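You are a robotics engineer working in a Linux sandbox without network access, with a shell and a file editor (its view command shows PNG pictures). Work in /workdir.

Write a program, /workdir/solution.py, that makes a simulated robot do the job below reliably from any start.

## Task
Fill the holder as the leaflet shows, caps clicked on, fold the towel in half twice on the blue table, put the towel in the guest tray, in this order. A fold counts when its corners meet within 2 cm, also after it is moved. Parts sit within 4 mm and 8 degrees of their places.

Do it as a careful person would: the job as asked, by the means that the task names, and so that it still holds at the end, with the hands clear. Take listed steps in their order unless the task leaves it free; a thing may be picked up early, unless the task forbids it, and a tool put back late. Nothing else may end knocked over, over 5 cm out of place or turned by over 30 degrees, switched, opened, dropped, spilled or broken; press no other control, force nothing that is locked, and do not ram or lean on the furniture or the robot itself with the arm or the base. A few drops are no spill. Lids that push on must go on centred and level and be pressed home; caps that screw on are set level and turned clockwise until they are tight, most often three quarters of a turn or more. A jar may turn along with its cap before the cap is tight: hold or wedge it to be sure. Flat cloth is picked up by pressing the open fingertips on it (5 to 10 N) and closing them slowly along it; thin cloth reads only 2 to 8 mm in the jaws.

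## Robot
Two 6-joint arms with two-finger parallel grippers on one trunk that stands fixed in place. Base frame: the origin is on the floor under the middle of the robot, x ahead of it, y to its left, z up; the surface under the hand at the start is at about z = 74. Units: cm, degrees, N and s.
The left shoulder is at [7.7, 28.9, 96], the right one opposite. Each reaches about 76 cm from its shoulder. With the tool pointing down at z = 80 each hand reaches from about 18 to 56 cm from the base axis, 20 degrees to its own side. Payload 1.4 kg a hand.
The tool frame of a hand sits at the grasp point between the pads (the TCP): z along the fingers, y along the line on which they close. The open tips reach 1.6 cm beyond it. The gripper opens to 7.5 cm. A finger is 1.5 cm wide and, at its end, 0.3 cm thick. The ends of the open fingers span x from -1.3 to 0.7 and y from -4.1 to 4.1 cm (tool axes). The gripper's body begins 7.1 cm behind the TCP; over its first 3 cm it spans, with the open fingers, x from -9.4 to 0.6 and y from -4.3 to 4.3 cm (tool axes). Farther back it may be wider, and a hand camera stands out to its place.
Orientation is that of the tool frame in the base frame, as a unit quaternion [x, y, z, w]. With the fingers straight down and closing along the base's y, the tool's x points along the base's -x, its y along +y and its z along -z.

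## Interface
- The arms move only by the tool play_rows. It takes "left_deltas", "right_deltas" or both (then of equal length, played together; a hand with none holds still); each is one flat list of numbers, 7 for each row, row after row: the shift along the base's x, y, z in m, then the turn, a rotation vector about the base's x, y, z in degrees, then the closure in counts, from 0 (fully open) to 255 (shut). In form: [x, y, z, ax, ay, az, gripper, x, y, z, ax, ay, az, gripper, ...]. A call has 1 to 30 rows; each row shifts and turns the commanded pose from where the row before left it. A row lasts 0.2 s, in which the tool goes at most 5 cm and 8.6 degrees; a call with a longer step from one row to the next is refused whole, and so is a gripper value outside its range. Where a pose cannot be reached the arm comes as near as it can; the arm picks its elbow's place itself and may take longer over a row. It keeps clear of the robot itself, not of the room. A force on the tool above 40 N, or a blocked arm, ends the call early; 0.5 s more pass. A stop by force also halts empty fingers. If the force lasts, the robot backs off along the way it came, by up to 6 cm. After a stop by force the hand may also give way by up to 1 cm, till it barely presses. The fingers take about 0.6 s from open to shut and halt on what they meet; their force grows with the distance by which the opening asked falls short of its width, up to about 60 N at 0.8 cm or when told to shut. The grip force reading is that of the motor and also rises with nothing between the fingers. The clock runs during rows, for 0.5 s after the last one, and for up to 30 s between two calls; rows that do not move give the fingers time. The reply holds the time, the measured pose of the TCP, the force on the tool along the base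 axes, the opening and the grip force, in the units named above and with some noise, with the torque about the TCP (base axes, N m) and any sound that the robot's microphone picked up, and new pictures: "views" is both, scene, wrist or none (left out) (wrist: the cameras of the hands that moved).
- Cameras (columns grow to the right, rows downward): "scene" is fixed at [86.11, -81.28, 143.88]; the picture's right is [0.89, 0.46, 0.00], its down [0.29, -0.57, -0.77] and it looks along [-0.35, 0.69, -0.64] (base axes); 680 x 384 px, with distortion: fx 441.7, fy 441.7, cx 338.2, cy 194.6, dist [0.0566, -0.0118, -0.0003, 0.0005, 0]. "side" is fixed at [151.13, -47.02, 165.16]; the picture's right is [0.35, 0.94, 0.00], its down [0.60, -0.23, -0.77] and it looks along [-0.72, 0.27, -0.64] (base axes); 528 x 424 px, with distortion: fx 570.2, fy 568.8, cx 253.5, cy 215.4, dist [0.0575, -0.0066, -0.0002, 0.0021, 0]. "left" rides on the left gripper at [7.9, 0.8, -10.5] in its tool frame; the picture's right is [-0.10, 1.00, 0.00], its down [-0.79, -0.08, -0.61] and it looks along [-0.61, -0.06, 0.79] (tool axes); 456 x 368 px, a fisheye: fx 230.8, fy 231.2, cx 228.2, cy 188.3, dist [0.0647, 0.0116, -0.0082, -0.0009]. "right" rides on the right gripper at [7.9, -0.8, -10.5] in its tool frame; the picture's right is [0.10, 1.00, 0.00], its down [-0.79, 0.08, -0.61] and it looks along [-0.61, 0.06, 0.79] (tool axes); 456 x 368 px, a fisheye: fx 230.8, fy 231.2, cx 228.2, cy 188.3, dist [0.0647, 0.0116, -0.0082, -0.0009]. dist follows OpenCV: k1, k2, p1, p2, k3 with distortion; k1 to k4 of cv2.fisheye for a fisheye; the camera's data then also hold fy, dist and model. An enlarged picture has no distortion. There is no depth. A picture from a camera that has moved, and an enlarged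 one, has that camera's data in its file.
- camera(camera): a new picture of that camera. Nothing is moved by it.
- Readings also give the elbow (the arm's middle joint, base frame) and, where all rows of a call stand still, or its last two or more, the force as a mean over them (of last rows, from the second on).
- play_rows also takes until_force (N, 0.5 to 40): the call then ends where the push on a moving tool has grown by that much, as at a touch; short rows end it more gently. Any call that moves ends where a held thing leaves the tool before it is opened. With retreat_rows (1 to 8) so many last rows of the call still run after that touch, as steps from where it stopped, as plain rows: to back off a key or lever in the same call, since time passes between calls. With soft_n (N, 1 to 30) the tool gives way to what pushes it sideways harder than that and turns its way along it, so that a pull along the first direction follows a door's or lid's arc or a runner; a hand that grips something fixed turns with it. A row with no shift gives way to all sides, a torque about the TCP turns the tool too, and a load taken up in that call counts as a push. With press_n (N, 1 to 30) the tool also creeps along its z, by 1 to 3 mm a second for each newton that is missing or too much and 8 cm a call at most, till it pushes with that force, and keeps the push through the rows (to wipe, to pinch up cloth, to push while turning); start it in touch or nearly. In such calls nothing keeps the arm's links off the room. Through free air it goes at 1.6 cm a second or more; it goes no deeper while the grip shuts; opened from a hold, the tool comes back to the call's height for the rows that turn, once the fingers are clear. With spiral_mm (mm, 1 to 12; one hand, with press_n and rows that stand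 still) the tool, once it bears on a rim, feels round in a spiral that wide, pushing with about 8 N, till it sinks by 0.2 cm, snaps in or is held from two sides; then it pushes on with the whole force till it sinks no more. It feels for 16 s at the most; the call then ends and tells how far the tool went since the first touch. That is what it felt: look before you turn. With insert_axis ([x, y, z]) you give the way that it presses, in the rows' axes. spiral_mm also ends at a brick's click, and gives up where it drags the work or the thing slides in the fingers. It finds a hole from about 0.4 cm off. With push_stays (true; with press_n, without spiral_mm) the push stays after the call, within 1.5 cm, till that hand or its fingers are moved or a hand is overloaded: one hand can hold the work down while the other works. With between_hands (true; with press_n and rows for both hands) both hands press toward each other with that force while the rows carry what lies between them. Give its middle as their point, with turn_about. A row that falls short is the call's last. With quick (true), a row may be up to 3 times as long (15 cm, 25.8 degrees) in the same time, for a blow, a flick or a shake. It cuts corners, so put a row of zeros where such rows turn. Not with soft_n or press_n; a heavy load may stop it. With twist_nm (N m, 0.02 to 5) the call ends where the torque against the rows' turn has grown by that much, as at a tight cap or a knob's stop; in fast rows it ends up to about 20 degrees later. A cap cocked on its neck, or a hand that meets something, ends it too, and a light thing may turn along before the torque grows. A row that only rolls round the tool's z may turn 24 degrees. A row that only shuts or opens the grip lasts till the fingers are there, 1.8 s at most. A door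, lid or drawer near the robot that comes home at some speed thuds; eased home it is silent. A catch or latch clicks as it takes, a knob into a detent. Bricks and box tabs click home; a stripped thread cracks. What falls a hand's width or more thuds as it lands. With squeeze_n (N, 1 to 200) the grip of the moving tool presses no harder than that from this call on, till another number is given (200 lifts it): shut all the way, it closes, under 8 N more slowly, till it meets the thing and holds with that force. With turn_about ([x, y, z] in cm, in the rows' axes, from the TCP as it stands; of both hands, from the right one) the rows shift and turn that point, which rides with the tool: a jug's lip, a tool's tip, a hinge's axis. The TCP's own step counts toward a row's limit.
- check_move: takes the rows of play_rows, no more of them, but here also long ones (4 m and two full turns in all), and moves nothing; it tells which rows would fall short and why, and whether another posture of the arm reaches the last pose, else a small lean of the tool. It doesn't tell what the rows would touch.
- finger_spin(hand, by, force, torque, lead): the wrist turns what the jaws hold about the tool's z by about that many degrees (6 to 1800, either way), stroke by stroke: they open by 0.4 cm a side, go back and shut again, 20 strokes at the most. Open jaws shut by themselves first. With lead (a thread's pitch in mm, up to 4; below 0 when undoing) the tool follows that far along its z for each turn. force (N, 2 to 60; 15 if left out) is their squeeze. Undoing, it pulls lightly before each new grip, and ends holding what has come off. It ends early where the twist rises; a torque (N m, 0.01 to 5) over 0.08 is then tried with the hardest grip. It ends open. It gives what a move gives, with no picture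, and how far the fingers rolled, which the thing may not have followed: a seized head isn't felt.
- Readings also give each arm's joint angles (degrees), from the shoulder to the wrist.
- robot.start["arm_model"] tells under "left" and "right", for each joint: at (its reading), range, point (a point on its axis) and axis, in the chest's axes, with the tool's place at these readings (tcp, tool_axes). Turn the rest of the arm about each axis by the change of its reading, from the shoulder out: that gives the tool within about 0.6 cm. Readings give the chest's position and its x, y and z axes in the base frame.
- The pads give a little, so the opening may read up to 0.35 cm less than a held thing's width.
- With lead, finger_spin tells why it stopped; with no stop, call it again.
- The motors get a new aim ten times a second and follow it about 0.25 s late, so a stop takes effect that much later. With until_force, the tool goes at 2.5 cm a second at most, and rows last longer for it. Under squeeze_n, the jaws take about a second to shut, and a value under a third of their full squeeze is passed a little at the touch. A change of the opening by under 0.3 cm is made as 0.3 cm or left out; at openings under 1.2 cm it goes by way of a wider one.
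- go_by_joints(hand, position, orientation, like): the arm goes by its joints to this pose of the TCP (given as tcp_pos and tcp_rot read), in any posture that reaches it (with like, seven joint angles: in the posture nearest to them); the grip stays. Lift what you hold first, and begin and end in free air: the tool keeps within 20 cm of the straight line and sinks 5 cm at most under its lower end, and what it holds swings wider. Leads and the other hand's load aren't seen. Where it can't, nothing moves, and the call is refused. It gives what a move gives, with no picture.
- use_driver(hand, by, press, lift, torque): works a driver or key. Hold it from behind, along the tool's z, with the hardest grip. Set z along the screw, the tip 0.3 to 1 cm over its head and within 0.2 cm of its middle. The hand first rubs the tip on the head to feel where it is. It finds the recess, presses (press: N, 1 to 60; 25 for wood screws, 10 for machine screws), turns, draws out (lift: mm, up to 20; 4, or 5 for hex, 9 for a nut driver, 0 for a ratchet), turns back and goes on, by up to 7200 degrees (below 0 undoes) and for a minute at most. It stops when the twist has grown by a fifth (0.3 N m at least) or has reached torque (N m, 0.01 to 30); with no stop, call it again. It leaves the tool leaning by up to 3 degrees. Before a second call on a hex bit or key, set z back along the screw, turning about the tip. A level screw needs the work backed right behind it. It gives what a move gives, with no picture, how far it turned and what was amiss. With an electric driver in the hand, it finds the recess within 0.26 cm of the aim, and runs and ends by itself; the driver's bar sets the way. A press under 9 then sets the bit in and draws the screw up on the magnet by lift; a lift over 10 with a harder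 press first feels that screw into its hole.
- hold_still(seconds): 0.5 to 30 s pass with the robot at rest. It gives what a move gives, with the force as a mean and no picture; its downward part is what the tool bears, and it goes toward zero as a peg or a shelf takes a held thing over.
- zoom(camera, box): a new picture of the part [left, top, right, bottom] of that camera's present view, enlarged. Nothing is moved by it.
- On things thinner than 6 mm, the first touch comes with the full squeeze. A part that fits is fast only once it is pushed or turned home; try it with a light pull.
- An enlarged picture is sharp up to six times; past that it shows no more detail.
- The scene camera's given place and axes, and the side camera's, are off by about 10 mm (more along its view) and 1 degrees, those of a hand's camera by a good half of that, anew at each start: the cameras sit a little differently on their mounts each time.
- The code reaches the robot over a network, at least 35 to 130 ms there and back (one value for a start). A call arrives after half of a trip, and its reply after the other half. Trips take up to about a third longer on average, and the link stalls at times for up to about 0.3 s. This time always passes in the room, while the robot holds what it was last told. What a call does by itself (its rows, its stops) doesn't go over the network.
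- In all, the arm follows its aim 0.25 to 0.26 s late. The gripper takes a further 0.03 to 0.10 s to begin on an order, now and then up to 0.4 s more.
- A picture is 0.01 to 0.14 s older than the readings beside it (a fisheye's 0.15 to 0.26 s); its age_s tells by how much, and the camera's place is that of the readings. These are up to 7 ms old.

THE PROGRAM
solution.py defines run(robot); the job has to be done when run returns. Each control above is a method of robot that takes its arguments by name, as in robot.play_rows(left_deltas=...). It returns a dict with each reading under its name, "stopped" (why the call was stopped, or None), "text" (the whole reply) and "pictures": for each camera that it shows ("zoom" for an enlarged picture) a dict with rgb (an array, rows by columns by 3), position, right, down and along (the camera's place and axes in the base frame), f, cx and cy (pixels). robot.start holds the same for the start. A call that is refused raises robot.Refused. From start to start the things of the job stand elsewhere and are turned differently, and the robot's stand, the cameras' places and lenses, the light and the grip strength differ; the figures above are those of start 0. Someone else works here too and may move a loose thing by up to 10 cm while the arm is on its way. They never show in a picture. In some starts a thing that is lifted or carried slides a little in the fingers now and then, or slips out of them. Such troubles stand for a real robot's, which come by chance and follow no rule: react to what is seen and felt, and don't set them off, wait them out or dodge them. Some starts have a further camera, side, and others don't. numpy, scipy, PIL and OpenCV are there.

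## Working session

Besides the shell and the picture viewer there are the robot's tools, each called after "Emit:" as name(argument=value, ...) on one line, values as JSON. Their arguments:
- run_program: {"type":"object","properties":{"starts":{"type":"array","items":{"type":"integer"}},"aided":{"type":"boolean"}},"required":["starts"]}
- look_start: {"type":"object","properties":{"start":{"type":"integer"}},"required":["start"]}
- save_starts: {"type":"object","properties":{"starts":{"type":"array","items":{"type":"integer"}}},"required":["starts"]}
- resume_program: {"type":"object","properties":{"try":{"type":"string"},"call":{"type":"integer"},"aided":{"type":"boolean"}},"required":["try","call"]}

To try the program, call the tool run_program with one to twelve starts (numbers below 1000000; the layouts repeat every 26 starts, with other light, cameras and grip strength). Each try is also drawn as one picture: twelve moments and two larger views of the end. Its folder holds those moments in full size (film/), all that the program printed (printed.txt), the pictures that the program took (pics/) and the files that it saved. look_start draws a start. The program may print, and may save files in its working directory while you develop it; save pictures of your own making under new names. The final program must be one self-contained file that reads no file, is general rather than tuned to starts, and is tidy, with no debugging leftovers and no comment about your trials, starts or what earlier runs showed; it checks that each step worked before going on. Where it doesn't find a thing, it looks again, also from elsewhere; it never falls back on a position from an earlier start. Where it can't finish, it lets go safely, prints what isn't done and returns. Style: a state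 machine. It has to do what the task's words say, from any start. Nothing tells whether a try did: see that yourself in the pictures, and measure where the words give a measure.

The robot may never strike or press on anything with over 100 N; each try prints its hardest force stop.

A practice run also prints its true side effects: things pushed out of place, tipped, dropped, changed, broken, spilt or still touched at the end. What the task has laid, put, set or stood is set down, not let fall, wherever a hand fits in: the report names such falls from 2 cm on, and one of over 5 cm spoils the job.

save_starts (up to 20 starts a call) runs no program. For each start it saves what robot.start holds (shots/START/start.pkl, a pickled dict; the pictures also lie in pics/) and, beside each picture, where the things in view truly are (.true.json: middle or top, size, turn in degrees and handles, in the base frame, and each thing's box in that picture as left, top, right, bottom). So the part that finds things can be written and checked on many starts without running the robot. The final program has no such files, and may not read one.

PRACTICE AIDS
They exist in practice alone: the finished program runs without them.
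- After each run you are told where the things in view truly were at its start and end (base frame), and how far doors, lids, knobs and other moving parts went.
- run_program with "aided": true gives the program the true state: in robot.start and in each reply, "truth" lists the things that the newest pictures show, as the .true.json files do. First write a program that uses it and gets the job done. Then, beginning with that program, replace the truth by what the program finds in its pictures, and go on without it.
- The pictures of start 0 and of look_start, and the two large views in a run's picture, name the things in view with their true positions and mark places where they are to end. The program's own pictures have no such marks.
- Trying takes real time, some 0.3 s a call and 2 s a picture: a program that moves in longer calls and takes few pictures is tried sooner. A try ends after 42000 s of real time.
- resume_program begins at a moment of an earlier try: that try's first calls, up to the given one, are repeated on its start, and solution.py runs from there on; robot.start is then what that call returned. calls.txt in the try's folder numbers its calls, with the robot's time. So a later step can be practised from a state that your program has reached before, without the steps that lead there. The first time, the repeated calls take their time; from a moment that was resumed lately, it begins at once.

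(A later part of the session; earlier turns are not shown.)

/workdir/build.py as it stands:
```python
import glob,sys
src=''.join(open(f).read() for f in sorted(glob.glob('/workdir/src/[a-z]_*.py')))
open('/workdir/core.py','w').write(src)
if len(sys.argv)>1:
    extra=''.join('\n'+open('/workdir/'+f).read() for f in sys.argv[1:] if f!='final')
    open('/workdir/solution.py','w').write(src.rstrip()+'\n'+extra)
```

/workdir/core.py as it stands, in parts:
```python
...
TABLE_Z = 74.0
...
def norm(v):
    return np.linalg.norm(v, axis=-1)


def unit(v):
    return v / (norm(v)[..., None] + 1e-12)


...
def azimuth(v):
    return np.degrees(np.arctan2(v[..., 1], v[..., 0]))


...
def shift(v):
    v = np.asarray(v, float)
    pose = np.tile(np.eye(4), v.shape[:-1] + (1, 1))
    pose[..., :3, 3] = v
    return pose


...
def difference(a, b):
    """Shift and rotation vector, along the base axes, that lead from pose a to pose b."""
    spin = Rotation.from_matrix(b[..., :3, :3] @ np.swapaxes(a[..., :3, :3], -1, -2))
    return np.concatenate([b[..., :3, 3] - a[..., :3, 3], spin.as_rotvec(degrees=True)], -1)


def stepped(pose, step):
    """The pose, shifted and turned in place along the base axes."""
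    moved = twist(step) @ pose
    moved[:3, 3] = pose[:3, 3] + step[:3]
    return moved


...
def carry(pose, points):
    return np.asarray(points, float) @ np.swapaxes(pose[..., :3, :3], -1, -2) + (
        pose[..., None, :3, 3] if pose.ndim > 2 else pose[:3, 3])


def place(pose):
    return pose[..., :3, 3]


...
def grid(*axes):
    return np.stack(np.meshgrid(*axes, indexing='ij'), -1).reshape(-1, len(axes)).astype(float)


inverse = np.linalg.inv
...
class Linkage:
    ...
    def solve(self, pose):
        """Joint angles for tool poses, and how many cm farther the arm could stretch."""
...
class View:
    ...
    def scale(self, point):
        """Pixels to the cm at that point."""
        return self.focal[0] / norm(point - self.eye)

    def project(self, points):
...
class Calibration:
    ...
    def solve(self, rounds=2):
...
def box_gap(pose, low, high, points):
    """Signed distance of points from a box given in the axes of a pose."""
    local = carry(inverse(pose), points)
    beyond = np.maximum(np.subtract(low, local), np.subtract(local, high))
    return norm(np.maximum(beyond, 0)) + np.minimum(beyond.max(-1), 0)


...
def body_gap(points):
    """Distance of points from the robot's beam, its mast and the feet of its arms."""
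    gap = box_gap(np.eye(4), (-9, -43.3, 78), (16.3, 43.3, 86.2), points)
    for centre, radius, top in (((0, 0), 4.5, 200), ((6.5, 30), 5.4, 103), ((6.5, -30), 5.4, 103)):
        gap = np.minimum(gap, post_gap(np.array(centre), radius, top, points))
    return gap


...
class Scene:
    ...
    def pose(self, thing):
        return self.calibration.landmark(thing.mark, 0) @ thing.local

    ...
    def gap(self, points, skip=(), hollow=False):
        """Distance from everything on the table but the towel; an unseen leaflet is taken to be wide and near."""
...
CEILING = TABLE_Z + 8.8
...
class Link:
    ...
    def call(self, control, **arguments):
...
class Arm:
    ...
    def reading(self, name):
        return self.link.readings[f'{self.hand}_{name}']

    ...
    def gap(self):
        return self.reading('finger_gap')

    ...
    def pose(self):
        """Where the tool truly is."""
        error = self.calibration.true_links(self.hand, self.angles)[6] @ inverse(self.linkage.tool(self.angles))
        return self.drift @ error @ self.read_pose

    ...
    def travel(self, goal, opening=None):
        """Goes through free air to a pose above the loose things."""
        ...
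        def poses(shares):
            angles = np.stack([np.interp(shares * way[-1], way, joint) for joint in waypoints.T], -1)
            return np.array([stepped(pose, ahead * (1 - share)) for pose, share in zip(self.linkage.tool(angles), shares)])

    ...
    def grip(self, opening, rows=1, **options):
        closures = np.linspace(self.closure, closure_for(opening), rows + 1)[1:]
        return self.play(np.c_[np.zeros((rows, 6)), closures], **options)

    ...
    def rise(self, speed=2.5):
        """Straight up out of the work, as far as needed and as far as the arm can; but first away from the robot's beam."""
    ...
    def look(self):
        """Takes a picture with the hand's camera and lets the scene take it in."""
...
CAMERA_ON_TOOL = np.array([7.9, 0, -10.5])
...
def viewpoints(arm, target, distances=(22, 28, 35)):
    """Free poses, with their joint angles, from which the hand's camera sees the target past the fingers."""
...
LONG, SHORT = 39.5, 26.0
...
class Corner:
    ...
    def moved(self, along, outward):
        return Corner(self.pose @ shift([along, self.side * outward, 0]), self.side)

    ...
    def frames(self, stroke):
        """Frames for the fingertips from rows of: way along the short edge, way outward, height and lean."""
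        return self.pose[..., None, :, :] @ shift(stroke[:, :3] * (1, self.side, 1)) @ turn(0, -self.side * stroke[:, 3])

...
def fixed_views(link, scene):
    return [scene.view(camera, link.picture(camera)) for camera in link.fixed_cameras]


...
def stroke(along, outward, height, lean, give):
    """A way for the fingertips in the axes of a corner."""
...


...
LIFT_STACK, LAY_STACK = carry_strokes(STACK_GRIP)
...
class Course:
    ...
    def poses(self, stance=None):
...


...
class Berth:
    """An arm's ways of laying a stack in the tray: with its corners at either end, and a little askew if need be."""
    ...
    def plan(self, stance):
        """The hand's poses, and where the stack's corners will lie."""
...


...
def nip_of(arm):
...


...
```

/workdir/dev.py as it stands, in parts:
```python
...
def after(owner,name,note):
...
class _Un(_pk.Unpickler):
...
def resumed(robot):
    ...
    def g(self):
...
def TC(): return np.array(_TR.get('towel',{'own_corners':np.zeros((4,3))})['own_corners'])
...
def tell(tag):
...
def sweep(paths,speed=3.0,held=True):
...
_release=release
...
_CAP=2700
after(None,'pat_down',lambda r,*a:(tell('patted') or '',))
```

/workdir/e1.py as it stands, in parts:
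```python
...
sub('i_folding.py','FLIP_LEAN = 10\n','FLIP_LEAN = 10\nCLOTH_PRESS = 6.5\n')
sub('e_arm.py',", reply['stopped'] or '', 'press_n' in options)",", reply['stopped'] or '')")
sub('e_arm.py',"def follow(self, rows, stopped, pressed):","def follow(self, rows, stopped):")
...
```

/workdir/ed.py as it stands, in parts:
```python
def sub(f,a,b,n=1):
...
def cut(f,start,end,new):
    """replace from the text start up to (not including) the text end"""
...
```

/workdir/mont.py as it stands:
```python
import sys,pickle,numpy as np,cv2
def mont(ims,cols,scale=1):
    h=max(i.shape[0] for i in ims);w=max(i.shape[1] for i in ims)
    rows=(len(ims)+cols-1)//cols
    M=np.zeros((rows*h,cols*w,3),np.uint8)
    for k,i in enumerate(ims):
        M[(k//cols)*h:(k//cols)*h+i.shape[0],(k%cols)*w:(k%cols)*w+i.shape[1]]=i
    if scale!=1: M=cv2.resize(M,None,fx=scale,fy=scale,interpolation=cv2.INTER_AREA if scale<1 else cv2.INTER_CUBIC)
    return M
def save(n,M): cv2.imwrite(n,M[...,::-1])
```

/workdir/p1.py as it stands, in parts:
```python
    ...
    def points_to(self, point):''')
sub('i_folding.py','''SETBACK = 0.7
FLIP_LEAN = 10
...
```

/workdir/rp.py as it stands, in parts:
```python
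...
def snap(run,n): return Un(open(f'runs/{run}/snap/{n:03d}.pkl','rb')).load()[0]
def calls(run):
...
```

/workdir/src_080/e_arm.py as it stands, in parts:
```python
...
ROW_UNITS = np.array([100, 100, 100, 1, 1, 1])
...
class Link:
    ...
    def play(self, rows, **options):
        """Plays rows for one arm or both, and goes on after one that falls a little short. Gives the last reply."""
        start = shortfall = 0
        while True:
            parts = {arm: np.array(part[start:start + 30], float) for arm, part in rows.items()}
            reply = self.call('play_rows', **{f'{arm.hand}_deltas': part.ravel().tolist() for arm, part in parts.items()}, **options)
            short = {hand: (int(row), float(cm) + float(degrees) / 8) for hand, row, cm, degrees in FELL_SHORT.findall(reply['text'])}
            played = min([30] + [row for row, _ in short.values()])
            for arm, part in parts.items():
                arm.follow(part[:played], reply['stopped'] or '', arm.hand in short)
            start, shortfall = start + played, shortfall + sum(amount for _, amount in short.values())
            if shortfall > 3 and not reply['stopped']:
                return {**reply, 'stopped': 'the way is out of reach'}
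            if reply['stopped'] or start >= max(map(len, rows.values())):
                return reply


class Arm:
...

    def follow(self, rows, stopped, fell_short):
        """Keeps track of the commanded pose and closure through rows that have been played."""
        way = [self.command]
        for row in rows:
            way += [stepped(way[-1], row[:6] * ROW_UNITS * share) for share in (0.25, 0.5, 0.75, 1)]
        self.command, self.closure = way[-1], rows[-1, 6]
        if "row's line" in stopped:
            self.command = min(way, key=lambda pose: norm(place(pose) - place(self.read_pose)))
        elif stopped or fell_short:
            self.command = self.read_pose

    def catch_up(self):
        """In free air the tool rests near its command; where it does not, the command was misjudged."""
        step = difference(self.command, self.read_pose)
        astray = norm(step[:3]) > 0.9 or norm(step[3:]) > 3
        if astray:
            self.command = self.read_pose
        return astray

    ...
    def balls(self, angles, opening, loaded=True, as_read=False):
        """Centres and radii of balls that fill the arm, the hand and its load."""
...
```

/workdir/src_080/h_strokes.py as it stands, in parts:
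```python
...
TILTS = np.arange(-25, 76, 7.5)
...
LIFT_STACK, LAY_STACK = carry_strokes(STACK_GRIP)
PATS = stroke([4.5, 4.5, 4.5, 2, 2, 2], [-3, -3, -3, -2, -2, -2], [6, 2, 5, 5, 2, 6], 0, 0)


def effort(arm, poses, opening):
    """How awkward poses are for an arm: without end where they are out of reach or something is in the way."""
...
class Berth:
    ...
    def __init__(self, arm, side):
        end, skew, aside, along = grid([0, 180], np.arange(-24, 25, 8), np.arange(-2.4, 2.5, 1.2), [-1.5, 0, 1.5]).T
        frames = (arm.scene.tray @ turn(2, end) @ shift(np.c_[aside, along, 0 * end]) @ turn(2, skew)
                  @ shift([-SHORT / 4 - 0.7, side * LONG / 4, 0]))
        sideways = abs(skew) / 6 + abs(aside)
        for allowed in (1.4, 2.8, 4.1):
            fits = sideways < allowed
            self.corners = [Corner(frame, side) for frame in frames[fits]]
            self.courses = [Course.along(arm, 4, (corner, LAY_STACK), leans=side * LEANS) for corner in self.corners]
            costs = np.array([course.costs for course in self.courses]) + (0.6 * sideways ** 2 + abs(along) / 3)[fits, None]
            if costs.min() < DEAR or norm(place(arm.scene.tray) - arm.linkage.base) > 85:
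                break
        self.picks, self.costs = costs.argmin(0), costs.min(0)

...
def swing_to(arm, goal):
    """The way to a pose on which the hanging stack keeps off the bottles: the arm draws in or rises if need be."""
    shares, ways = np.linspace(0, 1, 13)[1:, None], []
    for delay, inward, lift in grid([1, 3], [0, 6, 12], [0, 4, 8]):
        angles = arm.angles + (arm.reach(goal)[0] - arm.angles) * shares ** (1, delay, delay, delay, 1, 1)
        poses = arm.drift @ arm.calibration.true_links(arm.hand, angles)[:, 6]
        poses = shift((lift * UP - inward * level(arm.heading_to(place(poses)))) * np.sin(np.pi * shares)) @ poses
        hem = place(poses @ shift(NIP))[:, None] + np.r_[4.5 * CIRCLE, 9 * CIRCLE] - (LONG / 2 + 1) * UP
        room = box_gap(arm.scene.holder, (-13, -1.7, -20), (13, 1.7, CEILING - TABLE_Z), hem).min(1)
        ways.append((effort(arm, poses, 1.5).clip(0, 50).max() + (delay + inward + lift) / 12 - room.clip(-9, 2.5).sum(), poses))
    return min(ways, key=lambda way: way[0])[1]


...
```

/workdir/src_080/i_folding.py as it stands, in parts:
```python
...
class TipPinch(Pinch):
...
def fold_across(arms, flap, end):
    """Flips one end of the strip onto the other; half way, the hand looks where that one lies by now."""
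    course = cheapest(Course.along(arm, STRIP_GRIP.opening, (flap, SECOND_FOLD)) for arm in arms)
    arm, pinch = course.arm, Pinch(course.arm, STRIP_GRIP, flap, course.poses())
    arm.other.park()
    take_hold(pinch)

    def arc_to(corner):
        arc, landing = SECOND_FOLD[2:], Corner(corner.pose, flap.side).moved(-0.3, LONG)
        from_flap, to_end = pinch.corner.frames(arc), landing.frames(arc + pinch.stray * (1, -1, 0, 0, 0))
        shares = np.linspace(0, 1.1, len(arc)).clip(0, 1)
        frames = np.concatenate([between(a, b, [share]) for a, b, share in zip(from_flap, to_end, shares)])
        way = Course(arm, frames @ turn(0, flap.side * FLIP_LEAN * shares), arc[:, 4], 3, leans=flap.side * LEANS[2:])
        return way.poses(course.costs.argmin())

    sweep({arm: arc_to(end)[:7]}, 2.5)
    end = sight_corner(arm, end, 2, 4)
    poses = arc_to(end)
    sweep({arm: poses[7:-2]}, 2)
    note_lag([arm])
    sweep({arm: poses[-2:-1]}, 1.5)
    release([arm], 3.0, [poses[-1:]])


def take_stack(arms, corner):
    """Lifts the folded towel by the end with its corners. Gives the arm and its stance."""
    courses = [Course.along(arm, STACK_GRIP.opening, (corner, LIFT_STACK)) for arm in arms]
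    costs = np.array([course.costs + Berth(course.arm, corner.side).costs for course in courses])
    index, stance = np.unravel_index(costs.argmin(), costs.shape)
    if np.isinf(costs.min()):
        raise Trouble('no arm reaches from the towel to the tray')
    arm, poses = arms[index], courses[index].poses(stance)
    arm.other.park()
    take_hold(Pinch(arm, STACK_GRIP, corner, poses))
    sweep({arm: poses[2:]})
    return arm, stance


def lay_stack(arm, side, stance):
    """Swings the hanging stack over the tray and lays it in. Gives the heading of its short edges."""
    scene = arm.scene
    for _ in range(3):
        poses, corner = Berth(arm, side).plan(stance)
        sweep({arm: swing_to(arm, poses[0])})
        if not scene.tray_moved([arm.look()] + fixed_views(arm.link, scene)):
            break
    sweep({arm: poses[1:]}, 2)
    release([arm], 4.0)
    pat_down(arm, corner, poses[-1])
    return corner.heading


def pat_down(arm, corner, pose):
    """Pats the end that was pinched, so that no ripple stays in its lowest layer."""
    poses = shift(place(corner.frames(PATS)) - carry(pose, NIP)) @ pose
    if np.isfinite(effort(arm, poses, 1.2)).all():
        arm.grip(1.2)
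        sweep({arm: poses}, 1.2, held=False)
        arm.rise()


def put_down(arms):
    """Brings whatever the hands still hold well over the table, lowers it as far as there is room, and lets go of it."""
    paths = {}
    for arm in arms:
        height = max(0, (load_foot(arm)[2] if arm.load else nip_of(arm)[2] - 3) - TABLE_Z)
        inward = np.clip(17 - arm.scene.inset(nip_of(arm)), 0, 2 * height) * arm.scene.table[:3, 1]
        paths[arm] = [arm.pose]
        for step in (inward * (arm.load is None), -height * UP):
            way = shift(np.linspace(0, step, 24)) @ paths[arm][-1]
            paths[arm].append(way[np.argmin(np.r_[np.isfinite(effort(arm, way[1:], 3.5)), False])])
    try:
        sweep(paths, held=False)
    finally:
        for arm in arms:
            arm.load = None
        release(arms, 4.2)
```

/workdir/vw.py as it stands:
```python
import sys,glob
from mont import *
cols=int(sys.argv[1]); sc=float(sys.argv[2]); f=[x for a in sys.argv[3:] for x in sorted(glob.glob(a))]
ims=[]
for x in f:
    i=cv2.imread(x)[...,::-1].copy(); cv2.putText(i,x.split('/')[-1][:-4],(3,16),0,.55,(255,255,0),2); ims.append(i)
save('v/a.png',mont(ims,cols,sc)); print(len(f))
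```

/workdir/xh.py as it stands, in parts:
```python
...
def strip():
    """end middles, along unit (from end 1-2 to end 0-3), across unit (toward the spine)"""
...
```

View /workdir/v/a.png

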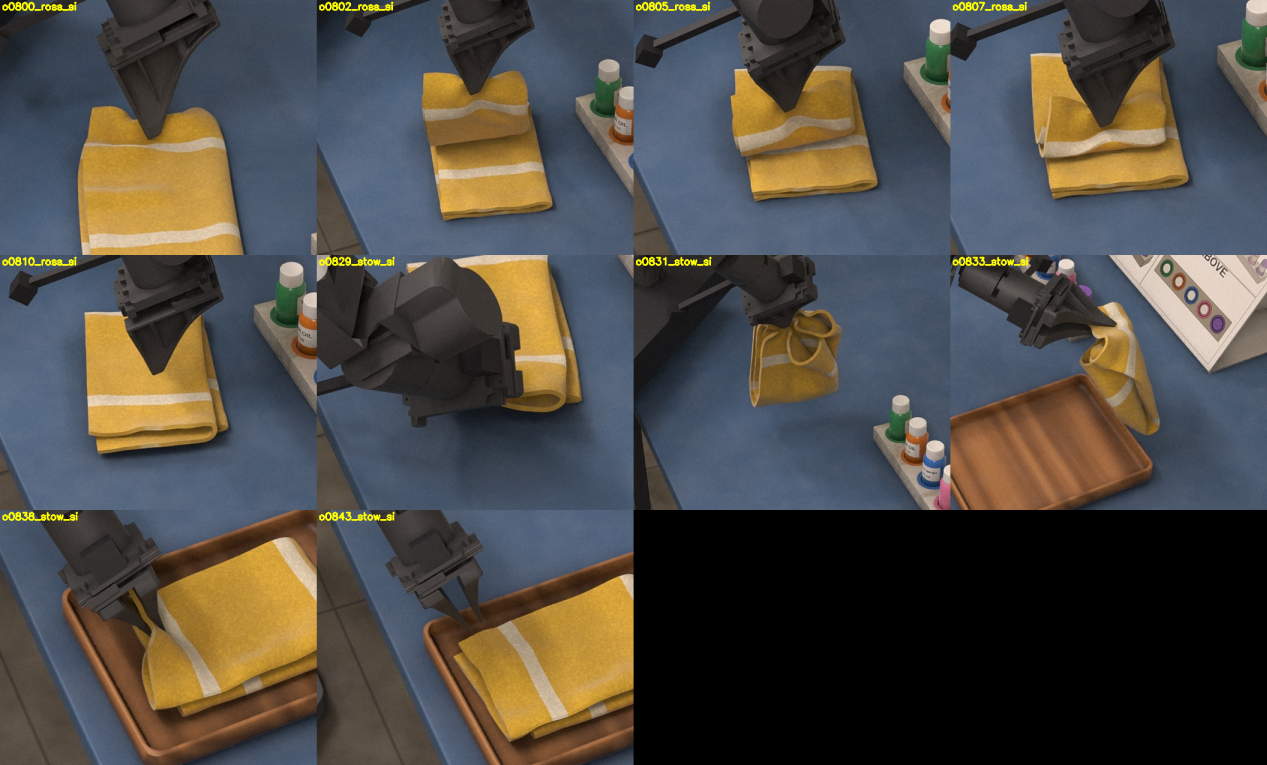

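```bash
cd /workdir && cat q26.py; python - <<'E'
import pickle,glob,re
for f in sorted(glob.glob('runs/080_*/calls.pkl')):
    C=pickle.load(open(f,'rb'))
    for i,c in enumerate(C):
        t=c[2].get('text','')
        if 'out of reach' in t:
            print(f.split('/')[1],i+1,len(next(v for k,v in c[1].items() if 'deltas' in k))//7,repr(c[2]['stopped']),[l for l in t.split('\n') if 'out of reach' in l][0][:520])
E
```

```text
import pickle,sys,glob
for d in sorted(glob.glob('runs/%s*'%sys.argv[1])):
    C=pickle.load(open(d+'/calls.pkl','rb')); k=0
    for i,(c,a,r) in enumerate(C):
        if 'out of reach' in r['text']:
            k+=1
            if k>4: continue
            t=r['text']; j=t.index('out of reach'); 
            print(d[5:],i+1,[ (h,len(a[h+'_deltas'])//7) for h in ('left','right') if h+'_deltas' in a],repr(t[max(0,j-100):j+230]))
080_start220 429 16 None right hand out of reach, approached as far as the arm can: row 12 (row 12: the arm would meet the robot's body; short by 0.4 cm and 3.0 degrees)
080_start220 430 4 'stopped in row 2 (right hand): the held thing left the tool; the commanded pose is now the measured one' right hand out of reach, approached as far as the arm can: row 1 (row 1: the arm would meet the robot's body; short by 0.4 cm and 4.0 degrees)
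080_start220 629 16 None right hand out of reach, approached as far as the arm can: row 14 (row 14: the arm would meet the robot's body; short by 0.6 cm and 7.0 degrees)
080_start222 470 2 None right hand out of reach, approached as far as the arm can: row 2 (row 2: joint 4 at its end (1 is at the shoulder); short by 0.5 cm and 0.0 degrees)
080_start238 734 6 None left hand out of reach, approached as far as the arm can: row 6 (row 6: the arm would meet the robot's body; short by 0.5 cm and 1.0 degrees)
080_start238 739 30 None left hand out of reach, approached as far as the arm can: row 8 (row 8: the arm would meet the robot's body; short by 1.0 cm and 5.0 degrees)
080_start238 740 28 None left hand out of reach, approached as far as the arm can: row 1 (row 1: the arm would meet the robot's body; short by 0.6 cm and 5.0 degrees)
```

```bash
cd /workdir && grep -A2 "passed its limit" runs/079_*/log.txt runs/080_*/log.txt | grep "limit\|nip_hem" | sed 's/runs.//; s/.log.txt//; s/the force on the tool passed its limit//' | cut -c1-250
```

```text
079_start194:620 t1123 spread_out>take_hold>take_hold 9  l [31.51 32.13 75.44] F[ 1.1 -0.1  2.3] gap 0.24/48.2 r [52.44  1.89 76.9 ] F[-0.4  0.2  0. ] gap 0.82/0.2 stopped in row 8 (right hand):  at 40
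079_start194-      nip_hem ## op 3.5 left calls 11 gap 0.24 50.3 stray [-0.  -0.1] nip [ 0.3 -0.3  0.4] tilt 13 side -1 {2: [-0.3, -0.2, 1.2]}
079_start204:634 t1128 take_stack>take_hold>take_hold 16  r [30.6  -7.99 76.02] F[-0.6  0.2  3.5] gap 1.29/46.6 stopped in row 15 (right hand):  at 4
079_start204-      nip_hem ## op 7.4 right calls 7 gap 1.29 46.0 stray [-0.   0.2] nip [ 5.3 -3.8  0.7] tilt 5 side -1 {0: [1.1, -3.0, 0.9], 1: [2.6, -1.5, 5.6], 2: [1.1, -1.3, 2.0], 3: [1.8, -1.9, 0.7]}
079_start206:293 t456 shake_out>take_hold>take_hold 9  l [23.07 24.6  75.82] F[-1.1  0.7  2.1] gap 1.35/0.1 stopped in row 7 (left hand):  at 66 
079_start206-      nip_hem ## op 5.0 left calls 7 gap 0.47 11.2 stray [0.1 0.1] nip [ 6.4 -0.2  0.1] tilt 4 side -1 {3: [0.3, -2.9, 0.3]}
079_start215:331 t571 spread_out>take_hold>take_hold 9  r [61.52 -1.27 76.36] F[-0.5  0.5 -0.6] gap 0.23/59.0 stopped in row 8 (right hand):  at 40
079_start215-      nip_hem ## op 4.2 left calls 18 gap 0.3 15.5 stray [-0.   0.1] nip [ 2.3 -1.7  0.5] tilt 13 side 1 {1: [0.9, -1.4, 1.2]}
079_start215:418 t755 fold_across>take_hold>take_hold 9  l [32.86 32.71 76.11] F[-1.8 -0.2  3.3] gap 0.84/41.8 stopped in row 8 (left hand):  at 40 
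079_start215-      nip_hem ## op 5.0 left calls 7 gap 0.84 41.5 stray [0.  0.2] nip [ 6.6 -1.9  0.4] tilt 13 side 1 {0: [2.8, 1.3, 0.3], 3: [1.6, 1.3, 1.2]}
079_start216:417 t750 spread_out>take_hold>take_hold 9  l [65.43 28.75 75.89] F[ 0.3 -0.3  1.3] gap 0.61/10.6 r [40.82 -5.8  76.22] F[0.1 0.3 0.2] gap 0.26/50.0 stopped in row 8 (right hand):  at 40
079_start216-      nip_hem ## op 5.0 left calls 11 gap 0.61 11.2 stray [-0.   0.2] nip [ 6.7 -1.6  0.7] tilt 44 side 1 {3: [8.0, -0.2, 1.6]}
080_start218:369 t639 take_stack>take_hold>take_hold 16  r [36.92 -9.79 76.11] F[0.8 0.7 1. ] gap 1.35/49.1 stopped in row 15 (right hand):  at 4
080_start218-      nip_hem ## op 7.4 right calls 7 gap 1.35 48.7 stray [0.  0.1] nip [ 5.1 -3.3  0.7] tilt 13 side -1 {0: [3.6, -0.5, 0.3], 1: [2.2, -1.2, 5.5], 2: [2.7, -0.1, 2.7], 3: [2.4, 0.1, 0.6]}
080_start222:339 t522 fold_across>take_hold>take_hold 9  l [30.96 28.49 75.67] F[0.2 0.2 2.7] gap 0.73/50.0 stopped in row 8 (left hand):  at 56 
080_start222-      nip_hem ## op 5.0 left calls 7 gap 0.73 49.8 stray [-0. -0.] nip [ 6.9 -1.5  0.7] tilt 13 side 1 {1: [1.5, 2.3, 1.0], 2: [2.2, 2.4, 0.3]}
080_start222:368 t560 take_stack>take_hold>take_hold 16  r [44.01 -2.24 76.64] F[ 0.4  0.5 -0.4] gap 1.32/50.2 stopped in row 15 (right hand):  at 4
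080_start222-      nip_hem ## op 7.4 right calls 7 gap 1.29 55.3 stray [0.1 0.3] nip [ 5.7 -3.3  0.9] tilt 36 side -1 {0: [2.3, -2.9, 1.5], 1: [2.4, -1.9, 2.1], 2: [2.4, -1.9, 5.3], 3: [2.7, -2.5, 0.3]}
080_start222:598 t1010 take_stack>take_hold>take_hold 16  r [45.2  -3.64 76.45] F[ 1.3 -0.3  1.1] gap 1.06/54.6 stopped in row 16 (right hand):  at 4
080_start222-      nip_hem ## op 7.4 right calls 7 gap 1.06 54.9 stray [-0.2  0. ] nip [ 5.8 -2.8  0.9] tilt 37 side -1 {0: [3.0, -1.2, 4.8], 1: [3.0, -2.5, 1.0], 2: [2.6, -1.9, 1.9], 3: [2.8, -1.5, 2.8]}
080_start222:799 t1406 fold_across>take_hold>take_hold 9  l [31.97 27.95 75.58] F[-1.   0.4  2.4] gap 0.69/49.4 stopped in row 8 (left hand):  at 55 
080_start222-      nip_hem ## op 5.0 left calls 7 gap 0.69 49.4 stray [ 0.1 -0. ] nip [ 7.5 -1.9  0.8] tilt 22 side 1 {1: [3.0, 2.5, 0.3], 2: [2.2, 1.7, 2.5]}
080_start232:421 t658 spread_out>take_hold>take_hold 9  r [41.72 15.81 78.3 ] F[ 0.7 -0.1 -0.1] gap 0.76/0.1 stopped in row 8 (right hand):  at 40
080_start241:341 t538 fold_across>take_hold>take_hold 9  l [35.39 33.99 76.25] F[-1.4  1.1  3.7] gap 0.77/47.0 stopped in row 8 (left hand):  at 40 
080_start241-      nip_hem ## op 5.0 left calls 7 gap 0.77 47.1 stray [-0.1  0.1] nip [ 6.6 -1.8  0.5] tilt 20 side 1 {1: [2.1, 1.4, 0.3], 2: [1.2, 0.8, 1.1]}
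080_start241:688 t1186 fold_across>take_hold>take_hold 9  l [34.3  34.16 76.18] F[-0.9  0.8  2.2] gap 0.79/46.5 stopped in row 8 (left hand):  at 40 
080_start241-      nip_hem ## op 5.0 left calls 7 gap 0.79 46.9 stray [0.  0.1] nip [ 6.8 -1.9  0.5] tilt 13 side 1 {0: [3.1, 1.4, 0.7], 3: [2.1, 1.0, 1.2]}
080_start242:485 t854 take_stack>take_hold>take_hold 16  r [36.13 -4.81 76.19] F[-0.5  0.9  0.4] gap 1.3/52.4 stopped in row 16 (right hand):  at 4
080_start242-      nip_hem ## op 7.4 right calls 7 gap 1.3 51.5 stray [0.1 0. ] nip [ 5.  -4.   0.8] tilt 4 side -1 {0: [1.5, -1.3, 1.8], 1: [1.7, -1.8, 0.7], 2: [2.1, -2.3, 0.2], 3: [1.9, -3.1, 5.6]}
```

```bash
cd /workdir && ./lw 080_start218 378 384 150 | cut -c1-120; ./lw 080_start227 630 642 150 | grep "release>"; cat > x5.py <<'E'
def offsets(tag,G,side,o):
    q=carry(inverse(G),TC()[o])*(1,side,1)
    print(tag,'worst %.1f'%norm((q-np.roll(q,1,0))[:,:2]).max(),'a',q[0].round(1),'b,c,d',*(q[1:]-q[0]*(1,1,0)).round(1))
def main(robot):
    job,state=resumed(robot); before=np.array(job.towel.points)
    lines=open('/workdir/variants.txt').read().strip().split('\n'); mine=[l for l in lines if l.startswith(str(_START))][0]; lines.remove(mine)
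    open('/workdir/variants.txt','w').write('\n'.join(lines)+'\n')
    arm=min(job.arms,key=lambda a:norm(place(a.pose)-place(job.scene.tray))); side=job.ends[1].side
    fixed_views(job.link,job.scene); look_tray=job.scene.tray
    b=Berth(arm,side); poses,corner=min((b.plan(s) for s in np.flatnonzero(np.isfinite(b.costs))),key=lambda p:norm(difference(p[0][-1],arm.pose)*(1,1,0,.2,.2,.2)))
    c=TC(); d=c[:,2].argmax(); a=d^1; o=[a,3-a,3-d,d]
    offsets('before',corner.pose,side,o); arm.grip(1.2); print(mine)
    for along,y,h,by,lean in eval(mine[4:]):
        rows=stroke(along,[y,y,y-by,y-by],[6,h,h,6],0,0)
        P=corner.frames(rows+(0,0,0,lean,0))@inverse(corner.frames(LAY_STACK[-1:])[0])@poses[-1]
        sweep({arm:P[:2]},1.2,held=False); f=arm.reading('wrist_force'); sweep({arm:P[2:3]},.6,held=False)
        print(f,arm.reading('wrist_force'),(carry(inverse(corner.pose),nip_of(arm))*(1,side,1)).round(1)); sweep({arm:P[3:]},1.2,held=False)
        offsets('after',corner.pose,side,o)
E
echo 080_start218/snap/359.pkl:381 >> resume.txt
cat > variants.txt <<'E'
218 [(5,-8,2,2.5,40)]
218 [(5,-8,1,3,10)]
218 [(3,-8,2.5,3,10)]
218 [(6,-17,1.5,3,10)]
E
python build.py dev.py x5.py
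```

```text
378 camera scene lay_stack>fixed_views>picture
379 t655 lay_stack>sweep>sweep 21  r [ 44.09 -39.73  77.03] F[-1.3 -0.1  1.9] gap 1.23/44.2 
380 zoom side [261, 284, 366, 388] lay_stack>sweep>film
381 t657 lay_stack>release>release 6  r [ 43.48 -39.82  76.66] F[-0.1 -0.3 -0.1] gap 3.95/0.4 
382 t659 release>rise>line 9  r [ 43.36 -39.83  85.27] F[ 0.8  0.1 -0.7] gap 3.95/0.0 
  ## released [[41.3, -36.7, 74.8], [39.8, -37.4, 77.8], [38.9, -38.0, 76.1], [38.7, -37.5, 74.8]] open 0.26 d03,12 2.7 
      release 
383 t660 lay_stack>pat_down>grip 1  r [ 43.42 -39.88  85.26] F[ 0.5 -0.3  0. ] gap 1.25/0.1 
384 t666 pat_down>sweep>sweep 24  r [ 40.53 -37.25  80.56] F[ 0.  -0.6  0.5] gap 1.25/0.1 
637 t1108 lay_stack>release>release 6  r [ 31.96 -31.16  76.77] F[-0.3 -0.4 -0.2] gap 3.96/0.2 
638 t1110 release>rise>line 9  r [ 31.95 -31.11  85.9 ] F[ 0.3 -0.2 -0.9] gap 3.96/0.1 
```

```bash
cd /workdir && sed -i 's/359.pkl:381/359.pkl:380/' resume.txt && python - <<'E'
s=open('x5.py').read()
s=s.replace("    c=TC(); d=","    arm.closure=255; _release([arm],4.0); fixed_views(job.link,job.scene)\n    c=TC(); d=")
open('x5.py','w').write(s)
E
python build.py dev.py x5.py
```

```text
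(no output)
```

Emit:
resume_program(try="080_start218", call=380, aided=true)

```text
start 218: the program ran to its end; ended at 668 s after 10 calls; force stops 1, the hardest at 40 N; side effects: none; picture: runs/081_start218/film.png
truly, at the start (base frame, cm): mini shampoo bottle middle [45.1, 30.0, 77.6], turned 141.0 degrees; mini hair oil bottle middle [50.8, 25.2, 77.6], turned -102.0 degrees; mini body wash bottle middle [31.4, 12.1, 77.6], turned -39.0 degrees; mini lotion bottle middle [30.9, 5.8, 77.6], turned 87.0 degrees; talc shaker middle [38.8, 17.5, 77.3], turned 5.0 degrees; bottle cap middle [46.8, 38.3, 74.8], turned 135.0 degrees; bottle cap middle [45.4, 21.2, 74.8], turned 160.0 degrees; bottle cap middle [54.0, 31.1, 74.8], turned 13.0 degrees; bottle cap middle [26.1, 20.1, 74.8], turned 174.0 degrees; towel middle [45.5, -6.1, 76.2], its own corners [[44.8, 3.5, 74.3], [41.6, -10.0, 74.3], [39.7, -9.8, 77.0], [52.7, 3.6, 74.3]], 22% lying open; blue table top [59.0, -2.0, 74.0], turned -90.0 degrees; tray top [50.7, -39.1, 74.5], turned -67.0 degrees; bottle holder middle [57.5, -2.0, 75.2], turned -90.0 degrees
truly, at the end (base frame, cm): mini shampoo bottle middle [57.5, 9.3, 78.4], turned 89.0 degrees; mini hair oil bottle middle [57.4, 3.7, 78.4], turned -109.0 degrees; mini body wash bottle middle [57.4, -1.9, 78.4], turned -20.0 degrees; mini lotion bottle middle [57.5, -7.7, 78.4], turned 32.0 degrees; talc shaker middle [57.6, -13.3, 78.1], turned -47.0 degrees; bottle cap middle [57.5, 9.3, 81.9], turned 102.0 degrees; bottle cap middle [57.4, -1.9, 81.9], turned 141.0 degrees; bottle cap middle [57.4, 3.7, 81.9], turned -16.0 degrees; bottle cap middle [57.5, -7.7, 81.9], turned 130.0 degrees; towel middle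 [51.8, -39.0, 75.8], its own corners [[43.4, -35.7, 74.8], [41.9, -36.5, 77.5], [40.9, -36.8, 75.9], [40.7, -36.2, 74.8]], 26% lying open; blue table top [59.0, -2.0, 74.0], turned -90.0 degrees; tray top [50.7, -39.1, 74.5], turned -67.0 degrees; guest tray middle [50.7, -39.1, 75.4], turned -67.0 degrees; bottle holder middle [57.5, -2.0, 75.2], turned -90.0 degrees
before worst 2.7 a [ 1.7 -2.2  0.8] b,c,d [-0.2  2.7  0.8] [0.3 2.7 2. ] [0.1 1.7 3.9]
218 [(5,-8,2,2.5,40)]
[-0.5, -0.5, 2.7] [-0.9, -0.8, 3.5] [ 4.8 -9.4  1.8]
after worst 2.7 a [ 1.6 -4.6  0.8] b,c,d [-0.5  2.7  0.8] [0.1 2.7 1.9] [0.2 1.7 3.5]
```

```bash
cd /workdir && cat >> x5.py <<'E'
def closeup(job,arm,corner,tag):
    c=TC().mean(0); k=0
    poses,angles=viewpoints(arm,c,(18,22,28))
    eye=unit(place(poses@shift(CAMERA_ON_TOOL))-c)
    for want in ((-1,0,.8),(-.2,1,.8)):
        w=unit(corner.pose[:3,:3]@(np.array(want)*(1,corner.side,1)))
        for i in np.argsort(-eye@w)[:5]:
            try: arm.rise(); arm.travel(poses[i],7.5)
            except Trouble: continue
            v=arm.look(); px=v.project(c); s=9*v.scale(c); box=np.clip(np.r_[px-s,px+s],0,np.r_[v.size,v.size])
            cv2.imwrite('z%s%d.png'%(tag,k),arm.link.call('zoom',camera=arm.hand,box=[int(b) for b in box])['pictures']['zoom']['rgb'][...,::-1]); k+=1; break
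E
sed -i "s/^    for along,y,h,by,lean in eval/    closeup(job,arm,corner,'a')\n    for along,y,h,by,lean in eval/" x5.py; echo "218 []" > variants.txt; python build.py dev.py x5.py
```

```text
(no output)
```

Emit:
resume_program(try="080_start218", call=380, aided=true)

```text
start 218: the program ran to its end; ended at 674 s after 14 calls; force stops 0; side effects: none; picture: runs/082_start218/film.png
truly, at the start (base frame, cm): mini shampoo bottle middle [45.1, 30.0, 77.6], turned 141.0 degrees; mini hair oil bottle middle [50.8, 25.2, 77.6], turned -102.0 degrees; mini body wash bottle middle [31.4, 12.1, 77.6], turned -39.0 degrees; mini lotion bottle middle [30.9, 5.8, 77.6], turned 87.0 degrees; talc shaker middle [38.8, 17.5, 77.3], turned 5.0 degrees; bottle cap middle [46.8, 38.3, 74.8], turned 135.0 degrees; bottle cap middle [45.4, 21.2, 74.8], turned 160.0 degrees; bottle cap middle [54.0, 31.1, 74.8], turned 13.0 degrees; bottle cap middle [26.1, 20.1, 74.8], turned 174.0 degrees; towel middle [45.5, -6.1, 76.2], its own corners [[44.8, 3.5, 74.3], [41.6, -10.0, 74.3], [39.7, -9.8, 77.0], [52.7, 3.6, 74.3]], 22% lying open; blue table top [59.0, -2.0, 74.0], turned -90.0 degrees; tray top [50.7, -39.1, 74.5], turned -67.0 degrees; bottle holder middle [57.5, -2.0, 75.2], turned -90.0 degrees
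truly, at the end (base frame, cm): mini shampoo bottle middle [57.5, 9.3, 78.4], turned 89.0 degrees; mini hair oil bottle middle [57.4, 3.7, 78.4], turned -109.0 degrees; mini body wash bottle middle [57.4, -1.9, 78.4], turned -20.0 degrees; mini lotion bottle middle [57.5, -7.7, 78.4], turned 32.0 degrees; talc shaker middle [57.6, -13.3, 78.1], turned -47.0 degrees; bottle cap middle [57.5, 9.3, 81.9], turned 102.0 degrees; bottle cap middle [57.4, -1.9, 81.9], turned 141.0 degrees; bottle cap middle [57.4, 3.7, 81.9], turned -16.0 degrees; bottle cap middle [57.5, -7.7, 81.9], turned 130.0 degrees; towel middle [49.9, -39.5, 75.9], its own corners [[40.4, -37.6, 74.8], [40.0, -37.5, 78.6], [38.9, -37.9, 76.8], [38.7, -37.6, 75.7]], 25% lying open; blue table top [59.0, -2.0, 74.0], turned -90.0 degrees; tray top [50.7, -39.1, 74.5], turned -67.0 degrees; guest tray middle [50.7, -39.1, 75.4], turned -67.0 degrees
before worst 1.7 a [ 2.2 -1.1  0.8] b,c,d [-0.6  1.6  1.7] [-0.3  1.5  2.8] [-0.2  0.3  4.6]
218 []
```

```bash
cd /workdir && python vw.py 2 1 runs/082_*/z*.png
```

```text
2
```

View /workdir/v/a.png

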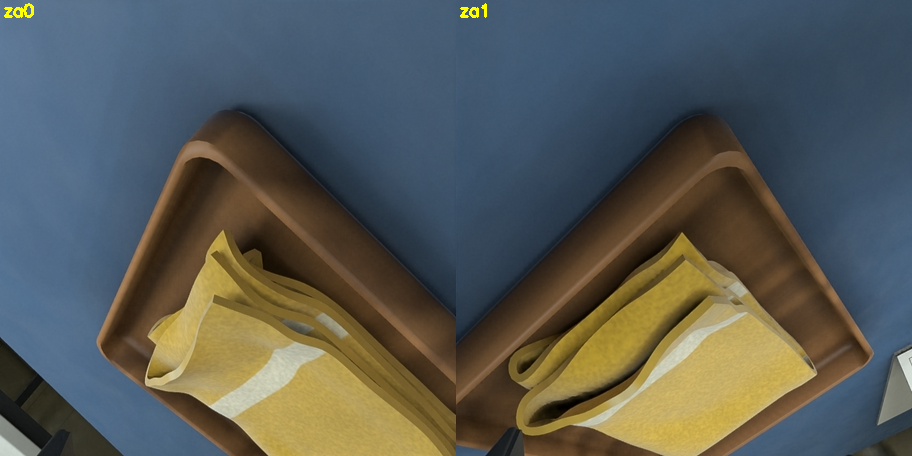

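```bash
cd /workdir && sed -n 78,100p src/h_strokes.py; cat mjall; cat mj.py
```

```text
def effort(arm, poses, opening):
    """How awkward poses are for an arm: without end where they are out of reach or something is in the way."""
    angles, slack = arm.reach(poses)
    cost, near = np.full(slack.shape, np.inf), slack > 1
    centres, radii = arm.balls(angles[near], opening)
    over_table = np.where(radii > 1.3, centres[..., 2] - TABLE_Z - 1.5, 9)
    room = (np.minimum(arm.scene.gap(centres, hollow=True), over_table) - radii) * np.where(radii < 0.7, 2.5, 1)
    room = np.minimum(room.min(-1), arm.body_room(angles[near], opening))
    cost[near] = np.where(room > 0.3, 8 / np.minimum(slack[near], 16) + 1 / np.clip(room, 0.3, 3), np.inf)
    return cost


class Course:
    """An arm's way through frames for its fingertips, priced for each stance (tilt) of the hand.

    At each frame the hand may tilt and swivel from that stance by about the degrees given, and lean more or less.
    """

    def __init__(self, arm, frames, give, opening, swivels=(0,), leans=(0,)):
        stances, choices = grid([0], TILTS), grid(swivels, TILTS, leans)
        holds = turn(0, -choices[:, 2]) @ tool_pose(0 * UP, *choices[:, :2].T) @ shift(-NIP)
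        self.options = frames[..., None, :, :] @ holds
#!/bin/bash
cd /workdir; python build.py; (python mj.py 0 2 4 6 8 10 12 14 16 18 20 22 24 > /tmp/a.txt & python mj.py 1 3 5 7 9 11 13 15 17 19 21 23 25 > /tmp/b.txt; wait); sort -n /tmp/a.txt /tmp/b.txt
from rp import *
import time
def mockjob(s):
    class F:
        class Refused(Exception): pass
        start=lay.start(s)
    job=Job(F()); sc=job.scene; T=lay.things(s); t=T['blue table']; W=flat_pose(*t['top'][:2],t['yaw'])
    sc.table=W@shift([0,-35.5,0]); sc.holder_mark=sc.calibration.add_landmark(*carry(W,[0,-1.5,0])[:2],t['yaw'])
    sc.tray=flat_pose(*T['tray']['top'][:2],T['tray']['yaw']); sc.leaflet=W@shift([0,5,0])
    for k in BOTTLES: th=sc.add(k,sc.hole(k),5); th.seated=th.capped=True
    return job,W
if __name__=='__main__':
  for s in map(int,sys.argv[1:]):
    job,W=mockjob(s); arms=job.arms; t0=time.time(); f=lambda F:(place(F)[:2].round(0),'un',carry(inverse(W),place(F))[:2].round(1),round(wrap(azimuth(F[:3,0])-azimuth(W[:3,1]))))
    try: S,d=spreading_site(arms); print(s,"spread",*f(S)[1:],d,end=" ")
    except Trouble as e: print(s,e,end=' | ')
    try:
        F,sd=folding_site(arms); t1=time.time(); cs=Corner.pair(F); c1=[cheapest(hem_course(a,g,(c,FIRST_FOLD)) for g in (1,-1)) for a,c in zip(arms,cs)]; c0=[cheapest(hem_course(a,g,(p,PEEL),(c,FIRST_FOLD)) for g in (1,-1)) for a,p,c in zip(arms,Corner.pair(S),cs)]; print([round(c.cost,1) for c in c0],feasible(c0),end=' '); fl,en=cs[::sd]
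        print('fold',*f(F),sd,[(round(c.cost,1),c.facing) for c in c1],'flip',[round(Course.along(a,5,(fl,SECOND_FOLD)).cost,1) for a in arms],end=' ')
        for a in arms:
            B=Berth(a,-sd); c=Course.along(a,7,(en,LIFT_STACK)).costs+B.costs; k=c.argmin()
            if c[k]<99: print(a.hand[0],round(c[k],1),TILTS[k],end=' ')
        print('%.0fs'%(t1-t0))
    except Trouble as e: print(e,[(a.hand[0],sd,round(Berth(a,sd).costs.min(),1)) for a in arms for sd in(1,-1)])
```

```bash
cd /workdir && python - <<'E'
from ed import *
# no pat
cut('i_folding.py',"def pat_down(arm, corner, pose):","def put_down(arms):","")
sub('i_folding.py',"    pat_down(arm, corner, poses[-1])\n","")
sub('h_strokes.py',"PATS = stroke([4.5, 4.5, 4.5, 2, 2, 2], [-3, -3, -3, -2, -2, -2], [6, 2, 5, 5, 2, 6], 0, 0)\n",
"# Where the stack hangs before it is laid down, in the axes of the corner to be.\nHANGING_STACK = grid([0, 7, 14], [-24.5, -20], [8, 16])\n")
sub('h_strokes.py',"""        sideways = abs(skew) / 6 + abs(aside)
""","""        sideways, hanging = abs(skew) / 6 + abs(aside), carry(frames, HANGING_STACK * (1, side, 1))
        brushing = -np.minimum(body_gap(hanging), arm.scene.gap(hanging)).min(1, initial=0)
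        prices = 0.6 * sideways ** 2 + abs(along) / 3 + 4 * brushing
""")
sub('h_strokes.py'," + (0.6 * sideways ** 2 + abs(along) / 3)[fits, None]"," + prices[fits, None]")
sub('h_strokes.py',"np.arange(-2.4, 2.5, 1.2), [-1.5, 0, 1.5]).T","np.arange(-3.6, 3.7, 1.2), [-1.5, 0, 1.5]).T")
sub('h_strokes.py',"""keeps off the bottles: the arm draws in or rises if need be.""","""keeps off the bottles and the robot, by a bow if need be.""")
sub('h_strokes.py',"grid([1, 3], [0, 6, 12], [0, 4, 8])","grid([1, 3], [-6, 0, 6, 12], [0, 4, 8])")
sub('h_strokes.py',"""        room = box_gap(arm.scene.holder, (-13, -1.7, -20), (13, 1.7, CEILING - TABLE_Z), hem).min(1)
        ways.append((effort(arm, poses, 1.5).clip(0, 50).max() + (delay + inward + lift) / 12 - room.clip(-9, 2.5).sum(), poses))
""","""        bottles = box_gap(arm.scene.holder, (-13, -1.7, -20), (13, 1.7, CEILING - TABLE_Z), hem)
        room = np.minimum(bottles, body_gap(hem) + 2).min(1).clip(-9, 2.5)
        ways.append((effort(arm, poses, 1.5).clip(0, 50).max() + (delay + abs(inward) + lift) / 12 - room.sum(), poses))
""")
s=open('dev.py').read().replace("after(None,'pat_down',lambda r,*a:(tell('patted') or '',))\n",""); open('dev.py','w').write(s)
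s=open('mj.py').read().replace("print(a.hand[0],round(c[k],1),TILTS[k],end=' ')","co=B.plan(k)[1]; H=carry(co.pose,HANGING_STACK*(1,co.side,1)); m=inverse(job.scene.tray)@co.moved(7.2,-LONG/4).pose; print(a.hand[0],round(c[k],1),TILTS[k],'berth',place(m)[:2].round(1),round(azimuth(m[:3,0])),'room %.1f'%body_gap(H).min(),end=' ')"); open('mj.py','w').write(s)
E
sed -n 1,12p ed.py; tail -30 src/i_folding.py | head -14; python build.py; python mj.py 8 24 19
```

```text
def sub(f,a,b,n=1):
    f='/workdir/src/'+f if '/' not in f else f
    s=open(f).read(); assert s.count(a)>=1,(f,a); assert n!=1 or s.count(a)==1,('many',a); open(f,'w').write(s.replace(a,b))
def cut(f,start,end,new):
    """replace from the text start up to (not including) the text end"""
    f='/workdir/src/'+f
    s=open(f).read(); i=s.index(start); j=len(s) if end is None else s.index(end,i+1); open(f,'w').write(s[:i]+new+s[j:])
    """Swings the hanging stack over the tray and lays it in. Gives the heading of its short edges."""
    scene = arm.scene
    for _ in range(3):
        poses, corner = Berth(arm, side).plan(stance)
        sweep({arm: swing_to(arm, poses[0])})
        if not scene.tray_moved([arm.look()] + fixed_views(arm.link, scene)):
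            break
    sweep({arm: poses[1:]}, 2)
    release([arm], 4.0)
    return corner.heading


def put_down(arms):
    """Brings whatever the hands still hold well over the table, lowers it as far as there is room, and lets go of it."""
8 spread un [-15.  -31.5] 0 24 [1.6, 1.4] True fold [42. 11.] un [ -9. -27.] 0 1 [(1.6, 1), (1.4, 1)] flip [1.8, inf] l 6.3 42.5 berth [-1.2  0. ] 0 room 8.0 r 17.8 -10.0 berth [0.  1.5] 156 room -1.0 17s
24 spread un [-33.  -25.5] 16 22 [1.6, 1.2] True fold [25.  7.] un [ -9. -24.] 0 1 [(1.4, -1), (1.1, 1)] flip [1.2, inf] r 3.4 -2.5 berth [0. 0.] 0 room 25.5 10s
19 spread un [-33. -27.] -8 22 [1.4, 1.1] True fold [30.  5.] un [-12. -24.] 0 1 [(1.2, -1), (1.1, 1)] flip [1.2, inf] l 10.0 42.5 berth [-1.2 -1.5] 0 room 31.0 r 2.6 12.5 berth [0. 0.] 0 room 32.4 13s
```

```bash
cd /workdir && python - <<'E'
from ed import *
sub('e_arm.py',"arm.follow(part[:played], reply['stopped'] or '', arm.hand in short)","arm.follow(part[:played], reply['stopped'] or '', short.get(arm.hand, (0, 0))[1])")
sub('e_arm.py',"def follow(self, rows, stopped, fell_short):","def follow(self, rows, stopped, shortfall):")
sub('e_arm.py',"""        if "row's line" in stopped:""","""        step = difference(self.command, self.read_pose)
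        pressing = norm(step[:3]) + norm(step[3:]) / 8 > shortfall + 1.2
        if "row's line" in stopped:""")
sub('e_arm.py',"elif stopped or fell_short:","elif stopped or (shortfall and not pressing):")
sub('i_folding.py',"""    sweep({arm: arc_to(end)[:7]}, 2.5)
""","""    sweep({arm: arc_to(end)[:7]}, 2.5)
    arm.catch_up()
""")
sub('i_folding.py',"""    sweep({arm: poses[2:]})
""","""    sweep({arm: poses[2:]})
    arm.catch_up()
""")
E
python build.py; cat rp.py | head -30; cat > q33.py <<'E'
from rp import *
job,state,n=snap('080_start220',619)[:3]; C=calls('080_start220'); arm=job.arms[1]
job.link.readings.update(C[626][2]); P=arm.read_pose
for k in (627,628):
    for row in np.reshape(C[k][1]['right_deltas'],(-1,7)):
        P=stepped(P,row[:6]*ROW_UNITS); a=arm.linkage.solve(P)[0]; c,r=arm.balls(a,3,as_read=True); g=body_gap(c)-r; i=g.argmin()
        print(k+1,place(P).round(1),a.round(0),i,c[i].round(1),round(g[i],1))
E
python q33.py
```

```text
"""offline replay helpers"""
import pickle,glob,os,sys
import core
from core import *
import lay
np.set_printoptions(precision=2,suppress=True,linewidth=200,legacy='1.25')
class Un(pickle.Unpickler):
    def find_class(self,m,n): return getattr(core,n) if hasattr(core,n) and 'numpy' not in m and m!='builtins' else super().find_class(m,n)
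def snap(run,n): return Un(open(f'runs/{run}/snap/{n:03d}.pkl','rb')).load()[0]
def calls(run):
    C=pickle.load(open(f'runs/{run}/calls.pkl','rb'))
    n0=int(open(f'runs/{run}/log.txt').read().split('call ')[1].split()[0])
    return {n0+i+1:c for i,c in enumerate(C)}
def picture(run,C,n):
    (cam,p),=C[n][2]['pictures'].items(); p=dict(p); p['rgb']=cv2.imread(f'runs/{run}/my/{n:03d}_{cam}.png')[...,::-1].copy(); return cam,p
def start(run):
    f=f'runs/{run}/start.pkl'
    return pickle.load(open(f,'rb')) if os.path.exists(f) else lay.start(int(run.split('start')[1]))
class Fake:
    class Refused(Exception): pass
    def __init__(s,run): s.start=start(run)
def draw(view,pts,col=(255,0,0),img=None,z=2):
    if img is None: img=cv2.resize(np.clip(view.image,0,255).astype(np.uint8),None,fx=z,fy=z,interpolation=cv2.INTER_CUBIC)
    for p in view.project(np.reshape(pts,(-1,3))):
        if np.isfinite(p).all() and abs(p).max()<5000: cv2.circle(img,tuple(np.round((p+.5)*z-.5).astype(int).tolist()),1,col,-1)
    return img
def show(imgs,cols=3,f='v/a.png'):
    h=max(i.shape[0] for i in imgs); w=max(i.shape[1] for i in imgs); rows=-(-len(imgs)//cols)
    M=np.zeros((rows*h,min(cols,len(imgs))*w,3),np.uint8)
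    for k,i in enumerate(imgs): M[k//cols*h:k//cols*h+i.shape[0],k%cols*w:k%cols*w+i.shape[1]]=iTraceback (most recent call last):
  File "/workdir/q33.py", line 2, in <module>
    job,state,n=snap('080_start220',619)[:3]; C=calls('080_start220'); arm=job.arms[1]
                ~~~~~~~~~~~~~~~~~~~~~~~~^^^^
TypeError: 'Job' object is not subscriptable
```

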